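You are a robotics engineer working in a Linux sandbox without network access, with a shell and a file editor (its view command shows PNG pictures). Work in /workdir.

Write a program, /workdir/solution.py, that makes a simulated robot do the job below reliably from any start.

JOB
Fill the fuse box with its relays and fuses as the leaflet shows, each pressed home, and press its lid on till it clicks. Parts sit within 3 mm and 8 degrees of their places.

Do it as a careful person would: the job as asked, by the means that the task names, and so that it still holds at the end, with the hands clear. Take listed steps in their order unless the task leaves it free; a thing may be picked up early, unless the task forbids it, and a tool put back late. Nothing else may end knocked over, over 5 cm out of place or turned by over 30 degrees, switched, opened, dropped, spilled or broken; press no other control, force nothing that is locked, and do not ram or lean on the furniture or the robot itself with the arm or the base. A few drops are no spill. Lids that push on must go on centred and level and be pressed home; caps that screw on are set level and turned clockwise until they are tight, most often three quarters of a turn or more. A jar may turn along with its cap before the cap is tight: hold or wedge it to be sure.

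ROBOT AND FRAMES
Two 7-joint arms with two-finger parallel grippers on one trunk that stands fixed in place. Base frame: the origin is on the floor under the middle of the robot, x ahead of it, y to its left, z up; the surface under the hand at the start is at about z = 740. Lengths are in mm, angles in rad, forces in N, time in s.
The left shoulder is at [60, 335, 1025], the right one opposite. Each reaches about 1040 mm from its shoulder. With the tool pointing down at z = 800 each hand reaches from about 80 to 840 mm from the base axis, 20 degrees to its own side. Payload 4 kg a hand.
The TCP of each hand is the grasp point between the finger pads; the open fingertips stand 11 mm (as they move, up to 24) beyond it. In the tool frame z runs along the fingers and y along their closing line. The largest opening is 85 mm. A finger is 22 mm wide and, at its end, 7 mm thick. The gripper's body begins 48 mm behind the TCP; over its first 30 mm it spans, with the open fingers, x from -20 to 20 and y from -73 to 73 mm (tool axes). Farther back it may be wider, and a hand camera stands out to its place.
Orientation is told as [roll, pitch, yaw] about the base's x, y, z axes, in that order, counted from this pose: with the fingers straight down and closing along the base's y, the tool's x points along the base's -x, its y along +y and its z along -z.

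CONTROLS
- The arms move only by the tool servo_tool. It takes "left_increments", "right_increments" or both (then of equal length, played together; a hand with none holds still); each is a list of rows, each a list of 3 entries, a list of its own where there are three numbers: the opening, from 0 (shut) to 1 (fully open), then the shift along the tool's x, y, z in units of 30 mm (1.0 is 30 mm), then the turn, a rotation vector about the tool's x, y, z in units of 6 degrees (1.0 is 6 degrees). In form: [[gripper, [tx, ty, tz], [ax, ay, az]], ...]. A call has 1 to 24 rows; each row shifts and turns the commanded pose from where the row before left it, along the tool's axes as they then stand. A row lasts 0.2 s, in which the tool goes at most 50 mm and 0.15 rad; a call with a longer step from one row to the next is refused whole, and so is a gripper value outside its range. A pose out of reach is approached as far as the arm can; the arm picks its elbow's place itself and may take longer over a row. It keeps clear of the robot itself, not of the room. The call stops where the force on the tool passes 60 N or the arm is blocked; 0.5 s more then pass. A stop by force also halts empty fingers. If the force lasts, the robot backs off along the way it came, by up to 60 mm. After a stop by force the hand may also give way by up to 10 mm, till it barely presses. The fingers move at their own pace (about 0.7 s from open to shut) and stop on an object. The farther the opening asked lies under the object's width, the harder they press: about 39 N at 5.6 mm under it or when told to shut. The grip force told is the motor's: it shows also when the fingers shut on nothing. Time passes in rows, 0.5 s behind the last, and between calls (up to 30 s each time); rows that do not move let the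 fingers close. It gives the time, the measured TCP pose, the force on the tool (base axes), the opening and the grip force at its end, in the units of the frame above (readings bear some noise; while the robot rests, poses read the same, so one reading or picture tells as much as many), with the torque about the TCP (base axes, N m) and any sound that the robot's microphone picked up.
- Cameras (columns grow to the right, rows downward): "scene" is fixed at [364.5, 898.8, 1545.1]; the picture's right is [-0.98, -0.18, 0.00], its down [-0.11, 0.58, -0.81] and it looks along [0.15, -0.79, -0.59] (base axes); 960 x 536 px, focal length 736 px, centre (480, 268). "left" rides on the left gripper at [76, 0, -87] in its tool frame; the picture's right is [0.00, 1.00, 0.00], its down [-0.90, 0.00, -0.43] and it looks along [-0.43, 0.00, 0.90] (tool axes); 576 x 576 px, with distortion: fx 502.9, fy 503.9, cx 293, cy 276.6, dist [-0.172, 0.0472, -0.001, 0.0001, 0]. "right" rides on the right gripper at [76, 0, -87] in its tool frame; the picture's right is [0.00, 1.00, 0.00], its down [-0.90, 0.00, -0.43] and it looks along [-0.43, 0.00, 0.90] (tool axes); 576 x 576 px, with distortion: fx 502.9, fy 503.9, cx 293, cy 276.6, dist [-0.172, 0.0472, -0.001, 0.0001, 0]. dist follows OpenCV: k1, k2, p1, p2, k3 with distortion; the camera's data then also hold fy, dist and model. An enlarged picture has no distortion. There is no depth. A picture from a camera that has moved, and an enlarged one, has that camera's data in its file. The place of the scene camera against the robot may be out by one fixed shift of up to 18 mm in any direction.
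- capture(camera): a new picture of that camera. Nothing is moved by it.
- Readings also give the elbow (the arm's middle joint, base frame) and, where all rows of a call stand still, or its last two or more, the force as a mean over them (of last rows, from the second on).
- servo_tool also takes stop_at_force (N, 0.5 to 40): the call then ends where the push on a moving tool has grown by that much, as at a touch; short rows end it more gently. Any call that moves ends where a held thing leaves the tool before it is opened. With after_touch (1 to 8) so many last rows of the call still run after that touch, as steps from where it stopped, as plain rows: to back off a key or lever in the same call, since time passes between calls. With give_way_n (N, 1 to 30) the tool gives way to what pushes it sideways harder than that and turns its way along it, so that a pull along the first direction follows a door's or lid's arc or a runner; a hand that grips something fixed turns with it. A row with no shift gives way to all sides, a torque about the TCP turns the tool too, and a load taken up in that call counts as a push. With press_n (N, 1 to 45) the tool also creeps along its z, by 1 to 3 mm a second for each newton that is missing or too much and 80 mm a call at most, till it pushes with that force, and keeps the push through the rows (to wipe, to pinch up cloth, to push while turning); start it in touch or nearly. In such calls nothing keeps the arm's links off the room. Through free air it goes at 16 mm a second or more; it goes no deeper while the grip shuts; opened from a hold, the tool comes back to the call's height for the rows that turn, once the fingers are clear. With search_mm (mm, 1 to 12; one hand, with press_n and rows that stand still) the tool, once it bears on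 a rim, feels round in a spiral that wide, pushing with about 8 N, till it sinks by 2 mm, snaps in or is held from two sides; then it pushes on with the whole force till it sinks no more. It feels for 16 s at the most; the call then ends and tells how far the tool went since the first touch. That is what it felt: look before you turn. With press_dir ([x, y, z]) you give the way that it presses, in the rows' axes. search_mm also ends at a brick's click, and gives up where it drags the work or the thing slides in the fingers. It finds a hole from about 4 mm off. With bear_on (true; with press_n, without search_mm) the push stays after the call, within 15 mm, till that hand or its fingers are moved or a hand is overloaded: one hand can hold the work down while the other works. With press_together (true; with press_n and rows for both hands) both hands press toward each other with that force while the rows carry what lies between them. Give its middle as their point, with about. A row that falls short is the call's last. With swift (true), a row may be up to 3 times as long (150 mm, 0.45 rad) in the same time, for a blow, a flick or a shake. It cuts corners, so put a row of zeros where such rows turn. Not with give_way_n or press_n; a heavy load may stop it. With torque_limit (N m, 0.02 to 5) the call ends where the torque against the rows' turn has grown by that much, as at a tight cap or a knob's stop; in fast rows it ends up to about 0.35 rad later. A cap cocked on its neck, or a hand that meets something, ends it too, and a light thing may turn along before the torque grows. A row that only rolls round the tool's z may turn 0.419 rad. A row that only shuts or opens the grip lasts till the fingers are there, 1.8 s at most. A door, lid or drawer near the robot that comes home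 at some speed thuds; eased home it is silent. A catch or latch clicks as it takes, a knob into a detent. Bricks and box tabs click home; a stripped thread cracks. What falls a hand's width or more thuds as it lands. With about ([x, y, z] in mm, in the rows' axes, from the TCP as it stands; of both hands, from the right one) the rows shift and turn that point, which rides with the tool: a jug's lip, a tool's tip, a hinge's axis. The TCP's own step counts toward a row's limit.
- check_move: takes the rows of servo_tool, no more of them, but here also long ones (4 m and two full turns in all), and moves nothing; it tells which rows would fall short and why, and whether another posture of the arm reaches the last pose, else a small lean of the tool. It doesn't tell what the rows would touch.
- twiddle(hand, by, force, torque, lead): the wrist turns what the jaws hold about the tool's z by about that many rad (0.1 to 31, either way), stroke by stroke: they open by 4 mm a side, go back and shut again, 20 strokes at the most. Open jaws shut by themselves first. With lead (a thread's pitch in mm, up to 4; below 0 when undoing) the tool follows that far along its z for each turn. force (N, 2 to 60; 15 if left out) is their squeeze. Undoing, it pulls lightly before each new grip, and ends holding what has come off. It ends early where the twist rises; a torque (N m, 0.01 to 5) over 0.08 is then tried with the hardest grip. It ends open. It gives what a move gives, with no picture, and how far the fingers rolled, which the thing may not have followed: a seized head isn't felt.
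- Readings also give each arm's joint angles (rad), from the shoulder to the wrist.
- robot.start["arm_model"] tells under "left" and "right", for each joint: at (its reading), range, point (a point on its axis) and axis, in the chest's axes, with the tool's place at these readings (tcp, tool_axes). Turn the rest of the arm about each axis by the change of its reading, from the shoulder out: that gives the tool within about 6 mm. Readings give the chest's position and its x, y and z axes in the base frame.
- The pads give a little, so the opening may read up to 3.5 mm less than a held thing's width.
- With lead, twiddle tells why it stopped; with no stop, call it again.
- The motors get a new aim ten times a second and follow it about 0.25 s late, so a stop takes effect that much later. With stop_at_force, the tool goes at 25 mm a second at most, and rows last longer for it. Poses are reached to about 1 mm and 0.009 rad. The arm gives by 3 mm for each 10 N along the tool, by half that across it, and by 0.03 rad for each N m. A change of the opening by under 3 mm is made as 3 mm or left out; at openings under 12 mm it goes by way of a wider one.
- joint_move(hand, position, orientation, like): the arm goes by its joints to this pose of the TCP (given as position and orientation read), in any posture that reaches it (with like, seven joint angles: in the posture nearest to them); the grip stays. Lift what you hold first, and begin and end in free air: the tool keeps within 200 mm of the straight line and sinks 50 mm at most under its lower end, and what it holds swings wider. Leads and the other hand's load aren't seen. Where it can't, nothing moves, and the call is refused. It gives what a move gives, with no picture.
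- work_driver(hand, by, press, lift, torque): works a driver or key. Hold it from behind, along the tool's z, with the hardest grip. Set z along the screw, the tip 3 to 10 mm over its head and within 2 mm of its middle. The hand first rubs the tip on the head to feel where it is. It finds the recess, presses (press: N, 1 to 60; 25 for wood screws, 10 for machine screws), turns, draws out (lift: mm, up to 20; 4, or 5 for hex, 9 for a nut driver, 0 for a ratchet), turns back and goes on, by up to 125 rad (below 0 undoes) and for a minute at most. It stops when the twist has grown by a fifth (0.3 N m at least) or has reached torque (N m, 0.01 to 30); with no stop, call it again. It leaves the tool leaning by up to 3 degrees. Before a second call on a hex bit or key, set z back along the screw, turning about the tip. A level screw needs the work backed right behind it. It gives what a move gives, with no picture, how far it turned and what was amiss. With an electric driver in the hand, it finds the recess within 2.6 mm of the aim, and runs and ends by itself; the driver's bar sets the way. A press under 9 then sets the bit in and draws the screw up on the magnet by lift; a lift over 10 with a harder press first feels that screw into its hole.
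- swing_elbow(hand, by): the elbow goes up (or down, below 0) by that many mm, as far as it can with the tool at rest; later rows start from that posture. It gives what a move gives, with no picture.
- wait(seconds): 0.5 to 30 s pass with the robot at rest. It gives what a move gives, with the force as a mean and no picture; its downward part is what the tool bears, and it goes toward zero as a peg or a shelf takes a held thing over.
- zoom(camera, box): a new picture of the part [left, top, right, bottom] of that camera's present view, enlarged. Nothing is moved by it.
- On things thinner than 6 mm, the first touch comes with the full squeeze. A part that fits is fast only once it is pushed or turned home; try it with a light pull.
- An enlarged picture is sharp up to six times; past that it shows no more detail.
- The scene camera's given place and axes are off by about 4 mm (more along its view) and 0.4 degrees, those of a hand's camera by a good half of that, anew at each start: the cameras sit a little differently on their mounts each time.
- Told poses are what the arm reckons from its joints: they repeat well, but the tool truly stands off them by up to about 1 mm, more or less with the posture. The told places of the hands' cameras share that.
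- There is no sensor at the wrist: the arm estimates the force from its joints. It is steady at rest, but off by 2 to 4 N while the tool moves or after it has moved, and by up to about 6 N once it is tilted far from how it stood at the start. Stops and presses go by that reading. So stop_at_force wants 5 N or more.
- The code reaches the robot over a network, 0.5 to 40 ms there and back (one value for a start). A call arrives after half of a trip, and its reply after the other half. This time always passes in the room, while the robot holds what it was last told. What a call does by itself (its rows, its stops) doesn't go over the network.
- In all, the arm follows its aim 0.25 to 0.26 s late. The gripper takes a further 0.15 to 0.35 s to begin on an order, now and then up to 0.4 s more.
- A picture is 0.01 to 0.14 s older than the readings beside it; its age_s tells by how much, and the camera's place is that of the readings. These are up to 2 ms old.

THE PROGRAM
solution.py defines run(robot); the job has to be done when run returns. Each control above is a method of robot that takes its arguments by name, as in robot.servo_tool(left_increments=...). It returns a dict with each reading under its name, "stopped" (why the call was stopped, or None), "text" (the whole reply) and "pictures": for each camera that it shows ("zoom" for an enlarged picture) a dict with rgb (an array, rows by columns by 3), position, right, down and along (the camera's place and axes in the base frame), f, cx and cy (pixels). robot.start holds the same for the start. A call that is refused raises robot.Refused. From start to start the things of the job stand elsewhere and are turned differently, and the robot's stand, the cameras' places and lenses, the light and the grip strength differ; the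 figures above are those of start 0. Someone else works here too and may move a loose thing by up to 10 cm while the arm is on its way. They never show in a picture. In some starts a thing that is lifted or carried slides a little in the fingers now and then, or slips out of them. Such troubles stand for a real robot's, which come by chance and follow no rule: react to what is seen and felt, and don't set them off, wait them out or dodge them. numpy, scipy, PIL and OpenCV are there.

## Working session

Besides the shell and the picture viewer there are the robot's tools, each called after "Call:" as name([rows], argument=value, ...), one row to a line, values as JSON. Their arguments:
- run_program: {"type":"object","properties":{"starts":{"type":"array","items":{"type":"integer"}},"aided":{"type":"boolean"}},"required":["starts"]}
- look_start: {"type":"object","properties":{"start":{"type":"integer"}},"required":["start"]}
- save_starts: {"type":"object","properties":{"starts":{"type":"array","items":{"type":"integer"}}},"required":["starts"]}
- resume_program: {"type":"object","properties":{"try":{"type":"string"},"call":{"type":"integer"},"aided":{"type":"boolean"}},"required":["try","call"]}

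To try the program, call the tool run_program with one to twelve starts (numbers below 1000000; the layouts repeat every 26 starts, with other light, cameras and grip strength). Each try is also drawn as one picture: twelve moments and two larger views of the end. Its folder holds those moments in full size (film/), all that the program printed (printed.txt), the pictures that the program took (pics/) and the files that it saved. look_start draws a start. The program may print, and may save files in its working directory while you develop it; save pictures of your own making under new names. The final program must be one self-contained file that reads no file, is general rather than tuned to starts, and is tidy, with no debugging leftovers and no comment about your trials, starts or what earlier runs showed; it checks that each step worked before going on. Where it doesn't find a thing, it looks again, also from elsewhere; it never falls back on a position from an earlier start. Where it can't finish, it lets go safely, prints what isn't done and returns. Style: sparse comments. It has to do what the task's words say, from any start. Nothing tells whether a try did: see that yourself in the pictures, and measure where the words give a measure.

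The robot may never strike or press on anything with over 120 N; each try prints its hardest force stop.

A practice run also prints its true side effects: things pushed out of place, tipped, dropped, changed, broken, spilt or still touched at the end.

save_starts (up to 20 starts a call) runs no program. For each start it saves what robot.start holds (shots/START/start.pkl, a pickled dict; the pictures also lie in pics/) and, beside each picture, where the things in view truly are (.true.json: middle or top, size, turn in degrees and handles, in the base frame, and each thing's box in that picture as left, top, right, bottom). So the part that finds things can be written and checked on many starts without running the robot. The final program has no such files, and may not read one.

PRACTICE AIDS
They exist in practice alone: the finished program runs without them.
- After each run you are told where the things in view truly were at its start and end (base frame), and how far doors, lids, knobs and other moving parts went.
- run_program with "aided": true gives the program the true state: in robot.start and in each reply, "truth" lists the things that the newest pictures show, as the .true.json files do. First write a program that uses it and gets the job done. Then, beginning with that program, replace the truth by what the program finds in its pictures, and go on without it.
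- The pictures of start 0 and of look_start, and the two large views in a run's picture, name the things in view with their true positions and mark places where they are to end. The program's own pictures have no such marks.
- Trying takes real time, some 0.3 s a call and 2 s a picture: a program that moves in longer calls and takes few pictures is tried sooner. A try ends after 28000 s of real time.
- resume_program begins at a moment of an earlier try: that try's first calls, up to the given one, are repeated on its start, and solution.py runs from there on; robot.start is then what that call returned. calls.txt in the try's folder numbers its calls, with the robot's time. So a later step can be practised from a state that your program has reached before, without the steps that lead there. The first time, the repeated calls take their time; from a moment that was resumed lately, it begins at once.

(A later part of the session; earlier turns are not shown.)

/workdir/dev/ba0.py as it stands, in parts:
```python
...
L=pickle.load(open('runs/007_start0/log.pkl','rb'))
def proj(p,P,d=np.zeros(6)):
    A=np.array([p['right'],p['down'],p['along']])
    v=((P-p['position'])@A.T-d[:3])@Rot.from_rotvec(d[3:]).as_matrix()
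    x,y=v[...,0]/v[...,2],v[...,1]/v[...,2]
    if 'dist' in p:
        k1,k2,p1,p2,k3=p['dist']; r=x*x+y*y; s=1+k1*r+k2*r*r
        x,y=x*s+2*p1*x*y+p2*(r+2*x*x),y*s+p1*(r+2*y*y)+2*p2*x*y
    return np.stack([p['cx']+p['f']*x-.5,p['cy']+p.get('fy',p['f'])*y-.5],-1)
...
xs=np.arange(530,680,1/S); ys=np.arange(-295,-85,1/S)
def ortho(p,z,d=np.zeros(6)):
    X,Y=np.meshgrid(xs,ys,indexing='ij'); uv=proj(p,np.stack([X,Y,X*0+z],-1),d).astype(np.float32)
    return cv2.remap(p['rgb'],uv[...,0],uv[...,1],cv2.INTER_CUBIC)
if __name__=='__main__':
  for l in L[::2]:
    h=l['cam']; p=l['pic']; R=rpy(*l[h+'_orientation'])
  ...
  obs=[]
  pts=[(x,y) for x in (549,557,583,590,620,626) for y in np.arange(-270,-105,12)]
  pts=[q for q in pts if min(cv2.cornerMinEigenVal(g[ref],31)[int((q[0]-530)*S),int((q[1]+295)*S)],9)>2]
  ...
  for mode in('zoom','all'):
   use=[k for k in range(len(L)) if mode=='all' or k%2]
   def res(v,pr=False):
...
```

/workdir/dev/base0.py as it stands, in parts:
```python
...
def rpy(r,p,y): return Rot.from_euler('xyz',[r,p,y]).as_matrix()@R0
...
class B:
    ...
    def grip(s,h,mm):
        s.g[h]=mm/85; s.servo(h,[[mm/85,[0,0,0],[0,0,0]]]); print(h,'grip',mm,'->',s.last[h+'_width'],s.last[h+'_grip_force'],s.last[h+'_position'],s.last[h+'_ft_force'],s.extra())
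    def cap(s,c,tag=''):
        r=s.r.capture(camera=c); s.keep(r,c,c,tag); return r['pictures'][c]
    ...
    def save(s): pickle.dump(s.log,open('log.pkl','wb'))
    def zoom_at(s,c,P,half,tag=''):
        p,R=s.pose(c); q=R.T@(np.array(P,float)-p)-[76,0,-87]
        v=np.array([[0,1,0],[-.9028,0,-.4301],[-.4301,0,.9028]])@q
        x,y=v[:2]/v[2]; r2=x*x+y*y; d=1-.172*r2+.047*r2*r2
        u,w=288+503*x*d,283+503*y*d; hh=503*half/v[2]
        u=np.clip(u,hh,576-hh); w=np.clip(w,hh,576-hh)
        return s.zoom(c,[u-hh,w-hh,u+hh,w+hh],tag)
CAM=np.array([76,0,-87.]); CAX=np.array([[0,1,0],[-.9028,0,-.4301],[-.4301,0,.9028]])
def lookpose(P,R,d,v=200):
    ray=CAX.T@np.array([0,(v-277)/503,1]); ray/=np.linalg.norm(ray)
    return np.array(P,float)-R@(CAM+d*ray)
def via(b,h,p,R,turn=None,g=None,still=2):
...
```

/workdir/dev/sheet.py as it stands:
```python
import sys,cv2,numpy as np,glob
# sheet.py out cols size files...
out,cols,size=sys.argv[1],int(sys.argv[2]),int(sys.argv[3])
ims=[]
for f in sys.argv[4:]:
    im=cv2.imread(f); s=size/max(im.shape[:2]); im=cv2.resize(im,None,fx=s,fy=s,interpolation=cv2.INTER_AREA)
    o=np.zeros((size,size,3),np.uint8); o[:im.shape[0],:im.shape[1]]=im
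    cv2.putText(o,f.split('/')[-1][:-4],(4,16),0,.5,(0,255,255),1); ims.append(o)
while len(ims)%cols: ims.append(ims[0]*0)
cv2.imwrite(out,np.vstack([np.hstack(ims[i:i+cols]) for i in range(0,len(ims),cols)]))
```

```bash
cd /workdir && sed -i 's/  z=772/  z=780/; s/for x in (549,557,583,590,620,626)/for x in (547,555,583,590,617,623)/; s/^  for l in L\[::2\]:/  for l in []:/' dev/ba0.py && python3 dev/ba0.py 2>&1 | head -50
```

```text
/workdir/dev/ba0.py:53: RuntimeWarning: Mean of empty slice.
  if pr: print(k,L[k]['cam'],len(o),e.mean(0),e.std(0))
numpy/_core/_methods.py:136: RuntimeWarning: invalid value encountered in divide
  ret = um.true_divide(
numpy/_core/_methods.py:222: RuntimeWarning: Degrees of freedom <= 0 for slice
  ret = _var(a, axis=axis, dtype=dtype, out=out, ddof=ddof,
numpy/_core/_methods.py:180: RuntimeWarning: invalid value encountered in divide
  arrmean = um.true_divide(arrmean, div, out=arrmean,
numpy/_core/_methods.py:211: RuntimeWarning: invalid value encountered in divide
  ret = um.true_divide(
31
491
zoom [-0.4552 -0.0251 -0.1269  3.2812  0.0739 -3.1583  1.1745  0.5673 -0.2918 -0.2676  8.285   3.055   3.8748 -0.     -0.    ]
1 right 25 [ 0.047  -0.2208] [0.3884 0.4904]
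3 right 24 [0.0304 0.3936] [0.43  0.938]
5 right 24 [0.2601 0.2364] [0.7749 0.2159]
7 right 27 [-0.0124 -0.176 ] [0.1819 0.0642]
9 right 23 [ 0.1273 -0.0209] [0.5952 0.1258]
11 right 23 [-0.1771  0.16  ] [0.3501 0.1713]
13 right 22 [ 0.1665 -0.0507] [0.4781 0.75  ]
15 right 25 [0.0608 0.1241] [0.2237 0.2642]
17 left 3 [-0.2957  0.105 ] [0.4861 0.1502]
19 left 5 [-0.3983  0.73  ] [0.5394 1.1383]
21 left 0 [nan nan] [nan nan]
23 left 28 [-0.2689 -0.1455] [1.8251 0.5782]
25 left 1 [-2.47    0.0508] [0. 0.]
all [-0.4989  0.0153 -0.0144  3.5103  0.3016 -3.8527  1.4903  0.6541 -0.1866  0.1247  7.2705  2.0317  3.857  -0.0028 -0.025 ]
0 right 31 [ 0.098  -0.1529] [0.3913 0.407 ]
1 right 25 [ 0.0687 -0.196 ] [0.4661 0.4654]
2 right 29 [-0.026   0.1169] [0.1307 0.3945]
3 right 24 [0.0599 0.4041] [0.5241 0.9613]
4 right 30 [0.1953 0.1349] [0.6768 0.1498]
5 right 24 [0.261  0.2515] [0.7849 0.2218]
6 right 29 [-0.0206 -0.1529] [0.0859 0.0593]
7 right 27 [ 0.0123 -0.1792] [0.0806 0.0626]
8 right 23 [ 0.1476 -0.1297] [0.5471 0.1129]
9 right 23 [ 0.1194 -0.0276] [0.58  0.127]
10 right 31 [-0.1663  0.1499] [0.3628 0.1408]
11 right 23 [-0.1778  0.1417] [0.4274 0.1562]
12 right 19 [ 0.0341 -0.1223] [0.0165 0.0213]
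13 right 22 [ 0.1665 -0.0712] [0.477  0.7607]
14 right 31 [0.0503 0.1092] [0.2605 0.2436]
15 right 25 [0.073 0.154] [0.2884 0.2787]
16 left 4 [-0.1664  0.2028] [0.248  0.1847]
17 left 3 [-0.1862  0.1408] [0.2584 0.2144]
18 left 4 [-0.1517  0.1534] [0.0291 0.0138]
19 left 5 [-0.3696  0.7427] [0.3385 1.1909]
20 left 0 [nan nan] [nan nan]
21 left 0 [nan nan] [nan nan]
22 left 29 [0.0746 0.0392] [0.1199 0.4464]
```

```bash
cd /workdir && python3 - <<'E'
import sys; sys.path.insert(0,'dev')
from ba0 import *
ims=[]
for z in (772,780):
  for ks in ((14,8,16),(10,12,20)):
    ims.append(np.dstack([ortho(L[k]['pic'],z).max(2) for k in ks]))
cv2.imwrite('view/a.png',cv2.resize(np.vstack([np.hstack(ims[:2]),np.hstack(ims[2:])]),None,fx=.7,fy=.7,interpolation=cv2.INTER_AREA))
E
```

```text
(no output)
```

View /workdir/view/a.png

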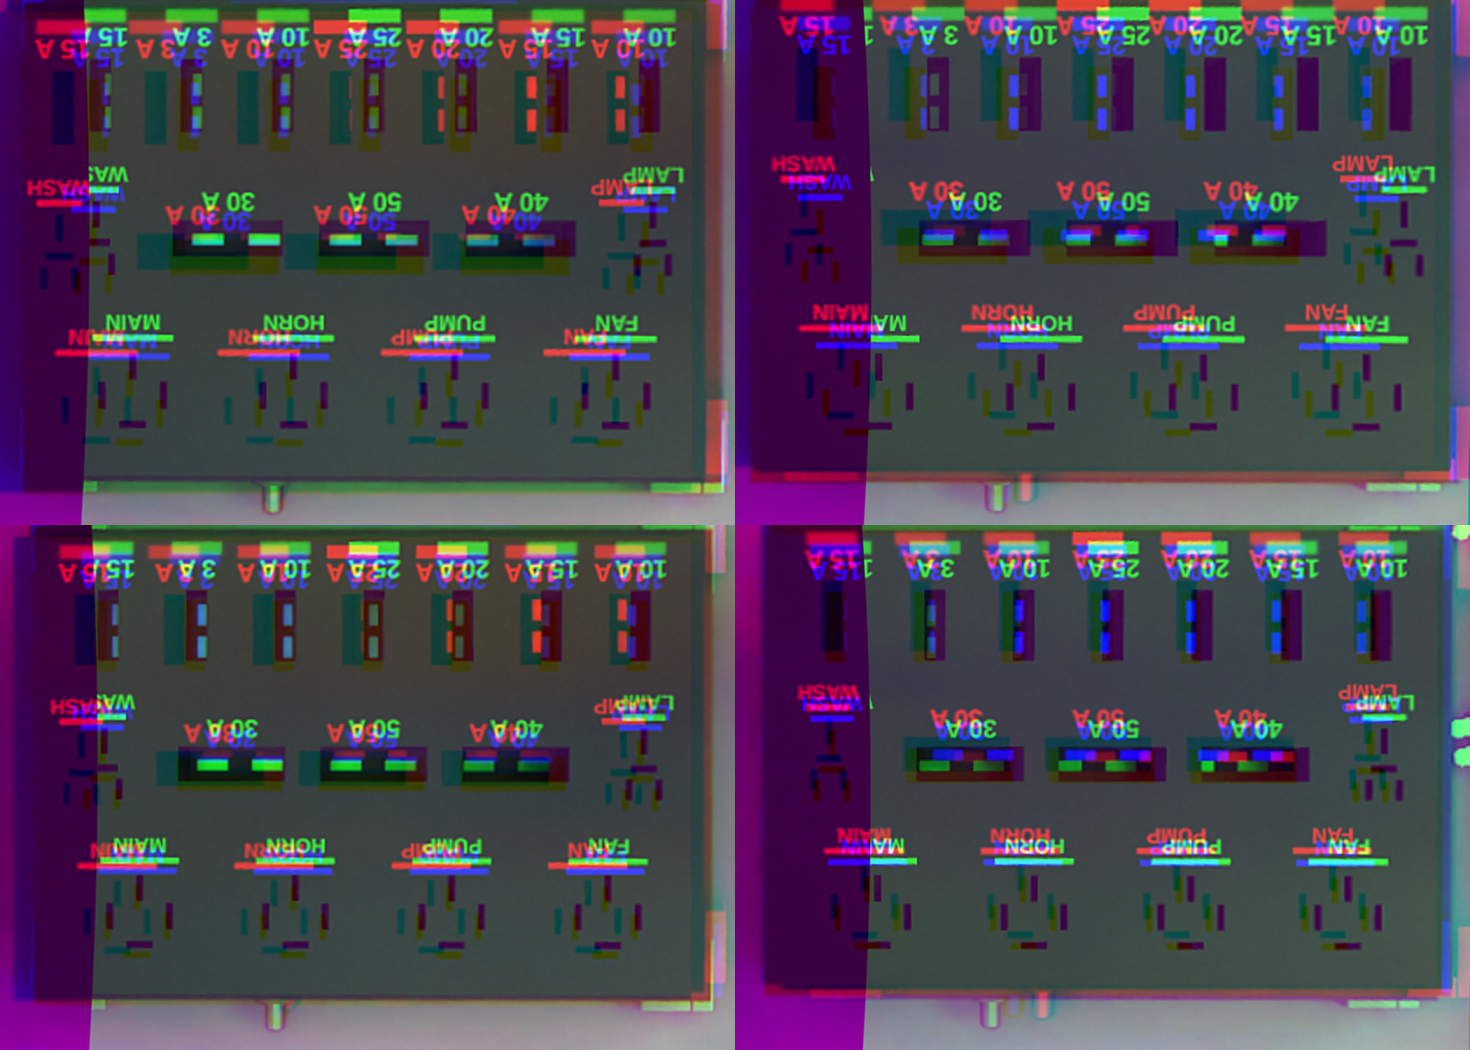

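```bash
cd /workdir && sed -i 's/  z=780/  z=788/; s/for x in (547,555,583,590,617,623)/for x in (546,553,583,589,617,623)/; s/range(len(L)) if mode/range(len(L)) if mode/' dev/ba0.py && python3 dev/ba0.py 2>&1 | grep -v Warn | head -50
```

```text
37
802
zoom [-0.4832 -0.0809 -0.4633  3.113   0.8074 -7.4762  2.7083  1.5825 -0.4406  4.3744  2.9573 -6.2297 -4.1123  0.      0.    ]
1 right 28 [ 0.0301 -0.1886] [0.4969 0.3842]
3 right 28 [-0.0866  0.0897] [0.1296 0.3618]
5 right 28 [0.1853 0.252 ] [0.7206 0.4203]
7 right 30 [-0.0194 -0.2126] [0.0545 0.0959]
9 right 27 [ 0.1748 -0.0063] [0.4638 0.127 ]
11 right 28 [-0.1425  0.2649] [0.4363 0.2319]
13 right 26 [ 0.201  -0.0293] [0.2458 0.6671]
15 right 28 [0.0422 0.1295] [0.3185 0.3717]
17 left 30 [-0.018   0.1433] [0.0737 0.1039]
19 left 30 [-0.1843 -0.0336] [0.0872 1.4025]
21 left 33 [ 0.0344 -0.5673] [0.1038 0.3144]
23 left 30 [0.1378 0.1186] [0.0856 0.4216]
25 left 31 [-0.0119 -0.0768] [0.2844 0.1107]
all [-0.5151 -0.0046 -0.275   3.5204  0.8404 -7.0848  2.6904  1.6653 -0.2267  4.7548  2.9905 -6.0553 -4.1074 -0.0098 -0.0312]
0 right 36 [ 0.0578 -0.1566] [0.4097 0.2995]
1 right 28 [ 0.0311 -0.1802] [0.495  0.3487]
2 right 33 [-0.0384  0.0269] [0.0548 0.046 ]
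3 right 28 [-0.0839  0.1174] [0.1386 0.4587]
4 right 35 [0.1292 0.1309] [0.6134 0.2464]
5 right 28 [0.1922 0.2512] [0.7161 0.3296]
6 right 34 [-0.0483 -0.1816] [0.0665 0.0855]
7 right 30 [-0.0197 -0.2048] [0.0516 0.0915]
8 right 27 [ 0.2026 -0.116 ] [0.4137 0.0933]
9 right 27 [ 0.1758 -0.0102] [0.4396 0.1053]
10 right 37 [-0.1169  0.2731] [0.3778 0.1302]
11 right 28 [-0.1282  0.2527] [0.4382 0.1485]
12 right 23 [ 0.1325 -0.0779] [0.0358 0.028 ]
13 right 26 [ 0.2276 -0.038 ] [0.3661 0.6971]
14 right 37 [0.0166 0.0992] [0.278  0.3126]
15 right 28 [0.0403 0.16  ] [0.3155 0.3344]
16 left 34 [-0.0401  0.2067] [0.0787 0.0918]
17 left 30 [-0.0275  0.128 ] [0.0757 0.1015]
18 left 34 [-0.1591 -0.0005] [0.0759 1.1966]
19 left 30 [-0.1923 -0.0461] [0.0868 1.4087]
20 left 33 [ 0.0595 -0.5781] [0.1176 0.291 ]
21 left 33 [ 0.0328 -0.5909] [0.1258 0.3095]
22 left 28 [0.1473 0.0861] [0.0948 0.417 ]
23 left 30 [0.142  0.1119] [0.0901 0.4184]
24 left 34 [ 0.0126 -0.07  ] [0.2737 0.1149]
25 left 31 [-0.0127 -0.0722] [0.2835 0.1117]
```

```bash
cd /workdir && python3 - <<'E'
import sys; sys.path.insert(0,'dev')
import ba0
from ba0 import *
v=pickle.load(open('dev/sol0.pkl','rb')); k=np.array([1,1,1,.001,.001,.001])
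ba0.S=S=10; ba0.xs=xs=np.arange(530,680,.1); ba0.ys=ys=np.arange(-295,-85,.1)
ims=[ortho(L[i]['pic'],783.9,v[:6]*k).astype(np.float32) for i in (0,1,6,7,14,15,10,2)]
ms=[(i.sum(2)>0) for i in ims]
ms=[cv2.erode(m.astype(np.uint8),np.ones((15,15)))>0 for m in ms]
im=np.nanmedian(np.array([np.where(m[...,None],i,np.nan) for i,m in zip(ims,ms)]),0)
im=np.nan_to_num(im).astype(np.uint8)
cv2.imwrite('view/a.png',im[:,:,::-1])
g=im.max(2)
def blobs(m,amin):
    n,lab,st,c=cv2.connectedComponentsWithStats(m.astype(np.uint8))
    for i in sorted(range(1,n),key=lambda i:(round(c[i][1]/40),c[i][0])):
        if amin<st[i,4]<60000 and st[i,4]>.8*st[i,2]*st[i,3]:
            yy,xx=np.nonzero(lab==i)
            print(f'x {xs[0]+c[i][1]/S-605:.2f} y {ys[0]+c[i][0]/S+190:.2f} dx {yy.std()*12**.5/S:.2f} dy {xx.std()*12**.5/S:.2f}',im[lab==i].mean(0).round())
print('bright'); blobs(g>140,1200)
bg=cv2.medianBlur(g,201).astype(float)
print('dark'); blobs(cv2.morphologyEx((g<bg*.62).astype(np.uint8),cv2.MORPH_CLOSE,np.ones((3,3))),500)
m=(g<bg*.7)|((im[...,0].astype(int)-im[...,2]>30)&(xs[:,None]>557))
print('pocket'); blobs(cv2.morphologyEx(m.astype(np.uint8),cv2.MORPH_CLOSE,np.ones((13,13))),8000)
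E
```

```text
bright
x -66.28 y -74.77 dx 3.62 dy 14.09 [ 61. 109. 195.]
x -66.43 y -49.81 dx 3.53 dy 14.01 [139.  91. 186.]
x -66.61 y -24.80 dx 3.53 dy 14.02 [188.  71.  71.]
x -66.77 y 0.24 dx 3.63 dy 14.23 [220. 225. 225.]
x -66.90 y 25.24 dx 3.69 dy 14.14 [214. 195.  72.]
x -67.02 y 50.22 dx 3.58 dy 14.08 [ 69. 116. 200.]
x -67.15 y 75.20 dx 3.53 dy 13.99 [192.  79.  79.]
x -18.75 y -75.49 dx 1.80 dy 12.16 [218. 223. 225.]
x -19.66 y 76.47 dx 1.80 dy 12.17 [219. 224. 225.]
x 21.67 y -65.38 dx 1.90 dy 22.32 [223. 227. 228.]
x 21.42 y -21.31 dx 1.87 dy 22.20 [221. 226. 227.]
x 21.14 y 22.71 dx 1.86 dy 22.39 [225. 229. 231.]
x 20.89 y 66.66 dx 1.81 dy 22.16 [224. 228. 230.]
dark
x -44.57 y -74.85 dx 20.09 dy 5.51 [19. 20. 21.]
x -13.01 y 76.41 dx 7.03 dy 2.05 [5. 6. 6.]
x -12.08 y -75.47 dx 7.32 dy 1.97 [13. 15. 18.]
x -5.18 y -39.73 dx 8.89 dy 30.99 [21. 22. 23.]
x -5.40 y 0.44 dx 8.78 dy 30.81 [21. 22. 23.]
x -5.70 y 40.53 dx 8.79 dy 30.75 [21. 22. 23.]
x -5.25 y 76.39 dx 2.08 dy 7.05 [11. 12. 14.]
x -4.40 y -75.41 dx 1.90 dy 7.26 [11. 12. 14.]
x 1.61 y -79.60 dx 5.87 dy 1.90 [14. 16. 19.]
x 1.52 y -71.20 dx 5.77 dy 2.00 [12. 14. 17.]
x 0.81 y 72.35 dx 5.58 dy 1.99 [6. 7. 7.]
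x 0.75 y 80.71 dx 5.72 dy 1.94 [7. 7. 9.]
x 29.32 y -65.23 dx 7.27 dy 1.89 [14. 16. 19.]
x 29.10 y -21.19 dx 7.23 dy 1.93 [16. 18. 20.]
x 28.77 y 22.76 dx 7.03 dy 1.97 [ 8.  9. 11.]
x 28.45 y 66.70 dx 6.99 dy 1.98 [ 9. 10. 11.]
x 37.35 y -73.57 dx 7.32 dy 1.94 [14. 16. 19.]
x 37.27 y -56.79 dx 7.38 dy 1.88 [13. 15. 18.]
x 37.08 y -29.59 dx 7.36 dy 1.97 [13. 15. 17.]
x 36.90 y -12.77 dx 7.23 dy 1.99 [13. 15. 17.]
x 36.83 y 14.46 dx 7.09 dy 2.00 [16. 17. 20.]
x 36.60 y 31.17 dx 7.00 dy 1.91 [12. 13. 15.]
x 36.32 y 58.35 dx 7.12 dy 1.94 [12. 14. 16.]
x 36.29 y 75.06 dx 6.94 dy 1.95 [7. 8. 9.]
x 45.30 y -65.04 dx 1.97 dy 7.22 [13. 14. 17.]
x 45.05 y -21.13 dx 1.98 dy 7.26 [12. 13. 16.]
x 44.82 y 22.97 dx 2.05 dy 7.28 [11. 12. 15.]
x 44.54 y 66.63 dx 2.12 dy 7.00 [11. 12. 15.]
pocket
x -44.47 y -74.76 dx 20.01 dy 5.82 [22. 22. 23.]
x -44.34 y -49.81 dx 19.99 dy 5.81 [31. 31. 28.]
x -44.30 y -24.84 dx 19.99 dy 5.94 [35. 34. 29.]
x -44.36 y 0.27 dx 19.94 dy 6.11 [34. 33. 29.]
x -44.61 y 25.32 dx 19.94 dy 6.04 [34. 33. 29.]
x -44.75 y 50.38 dx 20.03 dy 6.09 [37. 35. 30.]
x -44.80 y 75.53 dx 20.01 dy 5.76 [36. 34. 28.]
x -5.68 y -39.55 dx 9.62 dy 30.34 [28. 28. 27.]
x -5.93 y 0.61 dx 9.64 dy 30.35 [29. 29. 27.]
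x -6.20 y 40.52 dx 9.67 dy 30.15 [28. 28. 26.]<stdin>:9: RuntimeWarning: All-NaN slice encountered
```

View /workdir/view/a.png

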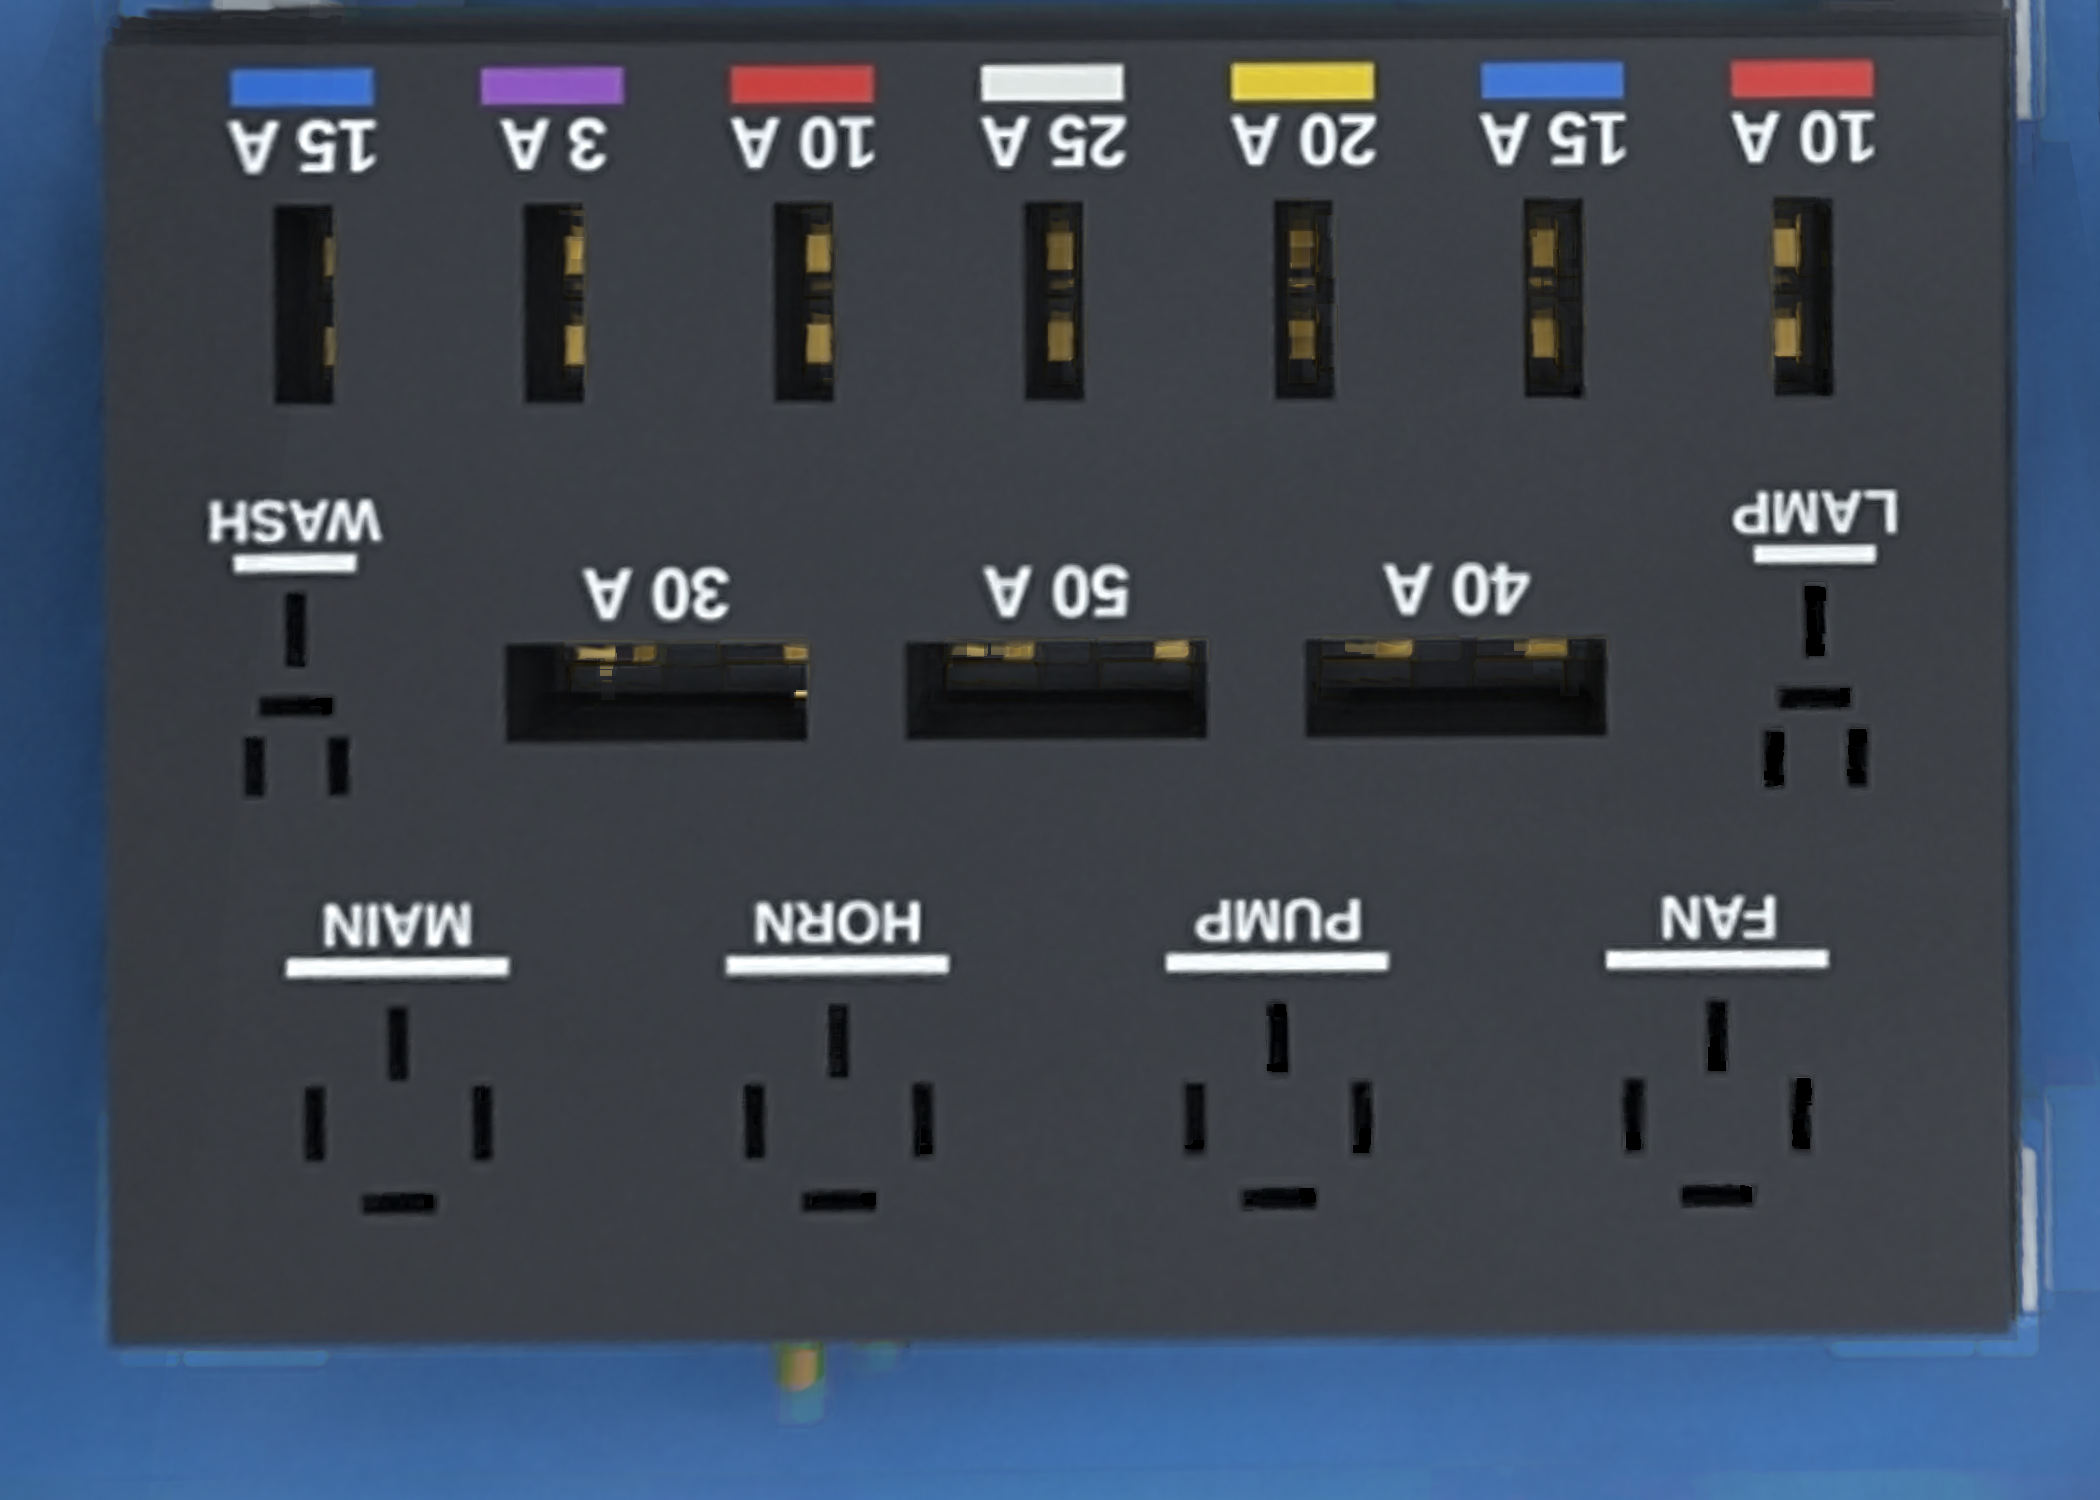

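```bash
cd /workdir && cat > dev/e3.py <<'E'
def run(robot):
    b=B(robot)
    via(b,'left',[450,330,1000],rpy(0,0,0))
    via(b,'right',[450,-120,900],rpy(0,0,0))
    # left camera looks along -y, horizontally
    R=rpy(-1.57+.445,0,0)@Rot.from_rotvec([0,0,1.57]).as_matrix()
    for R in [R]:
        if (R@CAM)[2]>(R@[0,0,-87])[2]: R=R@Rot.from_rotvec([0,0,np.pi]).as_matrix()
        print(R@CAX[2])
        via(b,'left',lookpose([450,-120,960],R,330,240),R)
    b.cap('left','side'); b.zoom_at('left',[450,-120,900],45,'side')
    via(b,'right',[450,-120,900],rpy(0,0,-1.571))
    b.cap('left','front')
    for w in (85,45,30,20,10,0):
        b.grip('right',w); b.r.wait(seconds=.5)
        b.zoom_at('left',[450,-120,915],75,f'front{w}')
        if w in(45,20,0): b.cap('right',f'own{w}')
    b.zoom_at('left',[450,-120,890],30,'tip')
    via(b,'right',[450,-120,900],rpy(0,0,-3.14))
    b.cap('left','side2'); b.zoom_at('left',[450,-120,890],30,'tip2')
    b.save()
E
cat dev/base0.py dev/e3.py > solution.py
```

```text
(no output)
```

Call:
run_program(starts=[0])

```text
start 0: the program ran to its end; ended at 31 s after 33 calls; force stops 0; side effects: none; picture: runs/008_start0/film.png
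truly, at the start (base frame, mm): black cube relay middle [742.0, -131.0, 754.0], turned 63.0 degrees; green cube relay middle [737.0, 131.0, 754.0], turned -18.0 degrees; black cube relay middle [717.0, -45.0, 762.0], turned 9.0 degrees; grey cube relay middle [663.0, 78.0, 772.0], turned -90.0 degrees; blue slim relay middle [738.0, -226.0, 748.0], turned 87.0 degrees; brown slim relay middle [711.0, 21.0, 756.0], turned 9.0 degrees; large orange fuse middle [604.0, 58.0, 765.0], turned -90.0 degrees; large red fuse middle [496.0, 154.0, 752.0], turned 34.0 degrees; large green fuse middle [600.0, 177.0, 749.0], turned 114.0 degrees; small red fuse middle [590.0, -59.0, 751.0], turned -79.0 degrees; small blue fuse middle [506.0, 93.0, 751.0], turned -137.0 degrees; small yellow fuse middle [519.0, -58.0, 751.0], turned -31.0 degrees; small white fuse middle [541.0, 187.0, 743.0], turned 141.0 degrees; small red fuse middle [482.0, -138.0, 743.0], turned -96.0 degrees; small purple fuse middle [450.0, -9.0, 743.0], turned 81.0 degrees; small blue fuse middle [486.0, -112.0, 746.0], turned 140.0 degrees
truly, at the end (base frame, mm): black cube relay middle [742.0, -131.0, 754.0], turned 63.0 degrees; green cube relay middle [737.0, 131.0, 754.0], turned -18.0 degrees; black cube relay middle [717.0, -45.0, 762.0], turned 9.0 degrees; grey cube relay middle [663.0, 78.0, 772.0], turned -90.0 degrees; blue slim relay middle [738.0, -226.0, 748.0], turned 87.0 degrees; brown slim relay middle [711.0, 21.0, 756.0], turned 9.0 degrees; large orange fuse middle [604.0, 58.0, 765.0], turned -90.0 degrees; large red fuse middle [496.0, 154.0, 752.0], turned 34.0 degrees; large green fuse middle [600.0, 177.0, 749.0], turned 114.0 degrees; small blue fuse middle [506.0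, 93.0, 751.0], turned -137.0 degrees; small yellow fuse middle [519.0, -58.0, 751.0], turned -31.0 degrees; small white fuse middle [541.0, 187.0, 743.0], turned 141.0 degrees; small red fuse middle [482.0, -138.0, 743.0], turned -96.0 degrees; small purple fuse middle [450.0, -9.0, 743.0], turned 81.0 degrees; small blue fuse middle [486.0, -112.0, 746.0], turned 140.0 degrees; fuse box lid middle [618.0, -437.0, 775.0], turned -95.0 degrees
left t 2.0 at [450.1 329.5 999.5] err [ 0.1 -0.5 -0.5] [0. 0. 0.] q [-0.543, 0.321, -0.712, 1.716, 0.225, 1.187, 2.911] w 85.2 F [0.4, 0.1, 0.5] {}
right t 3.9 at [ 449.3 -119.8  900.1] err [-0.7  0.2  0.1] [0. 0. 0.] q [-0.197, 0.808, -1.196, 1.721, 0.808, 1.197, 1.922] w 85.2 F [0.7, -1.5, 2.1] {}
[ 3.42500118e-04 -1.00001615e+00 -1.20099019e-03]
left t 12.3 at [ 449.4   98.  1015.5] err [-0.6  0.2 -0.2] [-0.003 -0.003 -0.005] q [-0.26, 0.504, -0.187, 1.979, -1.148, 1.218, -0.721] w 85.2 F [-1.2, 0.4, 2.3] {}
right t 15.7 at [ 449.7 -119.8  900.4] err [-0.3  0.2  0.4] [ 0.     0.    -0.001] q [-0.037, 0.621, -0.817, 1.724, 0.518, 1.026, 0.604] w 85.2 F [0.3, -1.1, 0.6] {}
right grip 85 -> 85.2 0.0 [449.7, -119.8, 900.3] [0.4, -1.2, 0.6] {}
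right grip 45 -> 45.3 0.0 [449.7, -119.8, 900.3] [0.4, -1.2, 0.5] {}
right grip 30 -> 30.4 0.0 [449.7, -119.8, 900.3] [0.5, -1.2, 0.6] {}
right grip 20 -> 20.1 0.0 [449.7, -119.8, 900.3] [0.4, -1.2, 0.5] {}
right grip 10 -> 9.9 0.1 [449.7, -119.8, 900.3] [0.3, -1.2, 0.6] {}
right grip 0 -> 0.0 28.7 [449.7, -119.8, 900.3] [0.5, -1.2, 0.6] {}
right t 31.4 at [ 450.  -120.3  900.1] err [ 0.  -0.3  0.1] [0.    0.    0.002] q [0.23, 0.51, -0.377, 1.733, 0.225, 0.942, -0.695] w 0.0 F [0.1, -0.7, 0.6] {}
```

```bash
cd /workdir && d=$(ls -d runs/* | tail -1); cut -c1-300 $d/printed.txt | head -5; python3 dev/sheet.py view/a.png 5 400 $(ls $d/pics/*.png | grep -v /000)
```

```text
left t 2.0 at [450.1 329.5 999.5] err [ 0.1 -0.5 -0.5] [0. 0. 0.] q [-0.543, 0.321, -0.712, 1.716, 0.225, 1.187, 2.911] w 85.2 F [0.4, 0.1, 0.5] {}
right t 3.9 at [ 449.3 -119.8  900.1] err [-0.7  0.2  0.1] [0. 0. 0.] q [-0.197, 0.808, -1.196, 1.721, 0.808, 1.197, 1.922] w 85.2 F [0.7, -1.5, 2.1] {}
[ 3.42500118e-04 -1.00001615e+00 -1.20099019e-03]
left t 12.3 at [ 449.4   98.  1015.5] err [-0.6  0.2 -0.2] [-0.003 -0.003 -0.005] q [-0.26, 0.504, -0.187, 1.979, -1.148, 1.218, -0.721] w 85.2 F [-1.2, 0.4, 2.3] {}
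right t 15.7 at [ 449.7 -119.8  900.4] err [-0.3  0.2  0.4] [ 0.     0.    -0.001] q [-0.037, 0.621, -0.817, 1.724, 0.518, 1.026, 0.604] w 85.2 F [0.3, -1.1, 0.6] {}
```

View /workdir/view/a.png

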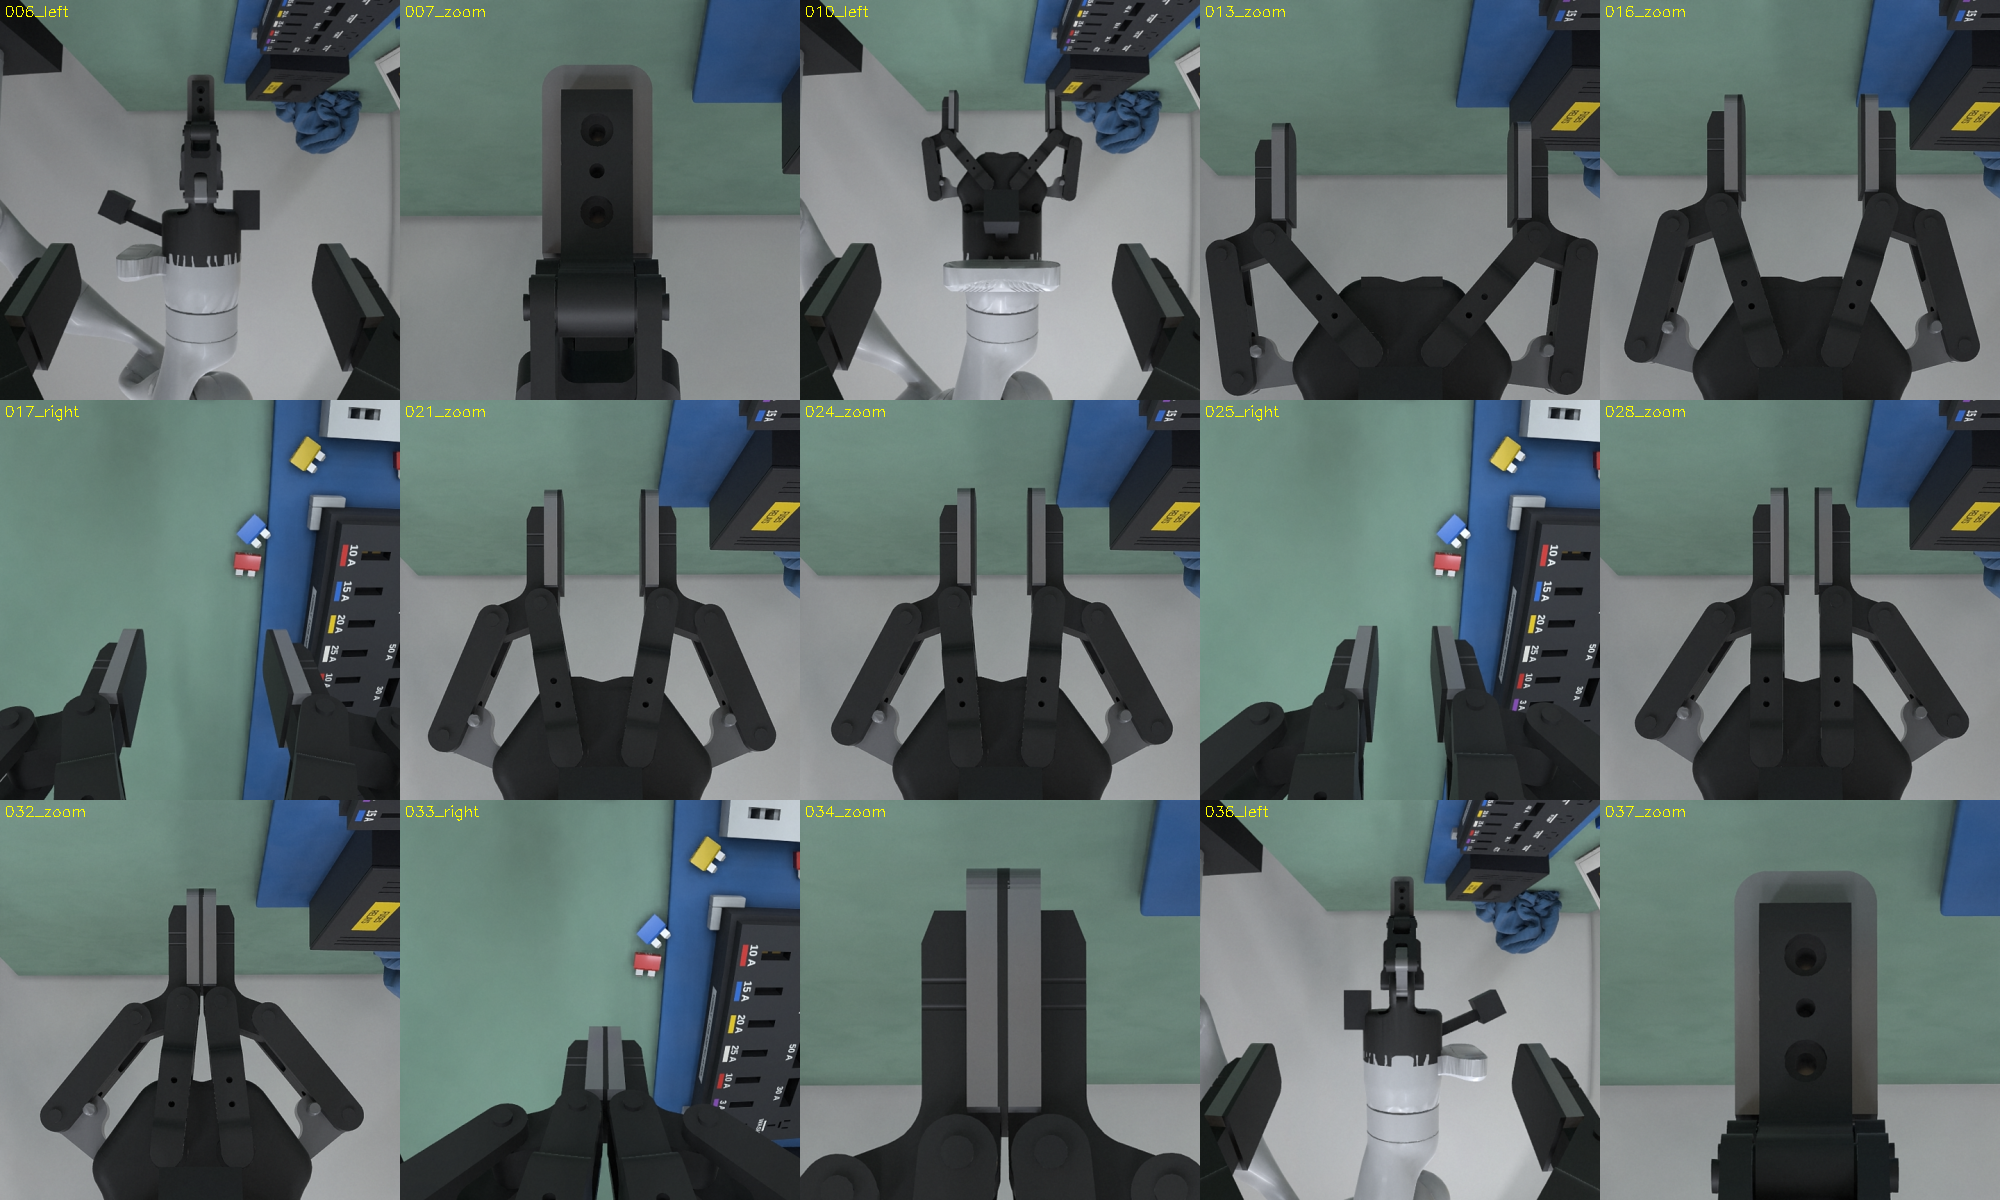

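```bash
cd /workdir && python3 - <<'E'
import sys; sys.path.insert(0,'dev')
from ba0 import *
v=pickle.load(open('dev/sol0.pkl','rb')); k=np.array([1,1,1,.001,.001,.001])
L=pickle.load(open('runs/008_start0/log.pkl','rb'))
def plane(l,ax,a0,a1,z0,z1,S,g,off=0):
    R=rpy(*l['right_orientation']); p=np.array(l['right_position'])
    Z,A=np.meshgrid(np.arange(z0,z1,1/S),np.arange(a0,a1,1/S),indexing='ij')
    P=p+A[...,None]*R[:,ax]+Z[...,None]*R[:,2]+[0,off,0]
    uv=proj(l['pic'],P,v[6:12]*k).astype(np.float32)
    im=cv2.remap(l['pic']['rgb'],uv[...,0],uv[...,1],cv2.INTER_CUBIC)[:,:,::-1]
    im=(255*(im/255.)**.6).astype(np.uint8).copy()
    for a in range(a0,a1,g):
        cv2.line(im,(int((a-a0)*S),0),(int((a-a0)*S),2000),(0,255,255),1); cv2.putText(im,str(a),(int((a-a0)*S)+2,12),0,.4,(0,0,255),1)
    for z in range(z0,z1,g):
        cv2.line(im,(0,int((z-z0)*S)),(2000,int((z-z0)*S)),(0,255,255),1); cv2.putText(im,str(z),(2,int((z-z0)*S)-2),0,.4,(0,0,255),1)
    return im
D={l['tag']+l['kind']:l for l in L}
a=plane(D['side2left'],0,-80,120,-200,40,3.5,20); b=plane(D['front20zoom'],1,-80,80,-100,40,6,10)
cv2.imwrite('view/a.png',np.hstack([a,b]))
# tip height for each opening
for w in (85,45,30,20,10,0):
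    l=D[f'front{w}zoom']; R=rpy(*l['right_orientation']); p=np.array(l['right_position'])
    z=np.arange(0,35,.05); o=[]
    for s in(-1,1):
        P=p+z[:,None]*R[:,2]+s*(w/2+3.5)*R[:,1]+[0,-7,0]
        uv=proj(l['pic'],P,v[6:12]*k).astype(np.float32)
        c=cv2.remap(l['pic']['rgb'],uv[None,:,0],uv[None,:,1],cv2.INTER_LINEAR)[0].astype(float)
        d=np.abs(c[10:]-c[:-10]).sum(1); o.append(z[d.argmax()+5])
    print(w,l['right_width'],o)
E
```

```text
85 85.2 [np.float64(15.25), np.float64(15.65)]
45 45.3 [np.float64(26.5), np.float64(26.700000000000003)]
30 30.4 [np.float64(28.450000000000003), np.float64(28.650000000000002)]
20 20.1 [np.float64(29.1), np.float64(29.400000000000002)]
10 9.9 [np.float64(29.35), np.float64(29.400000000000002)]
0 0.0 [np.float64(29.05), np.float64(29.1)]
```

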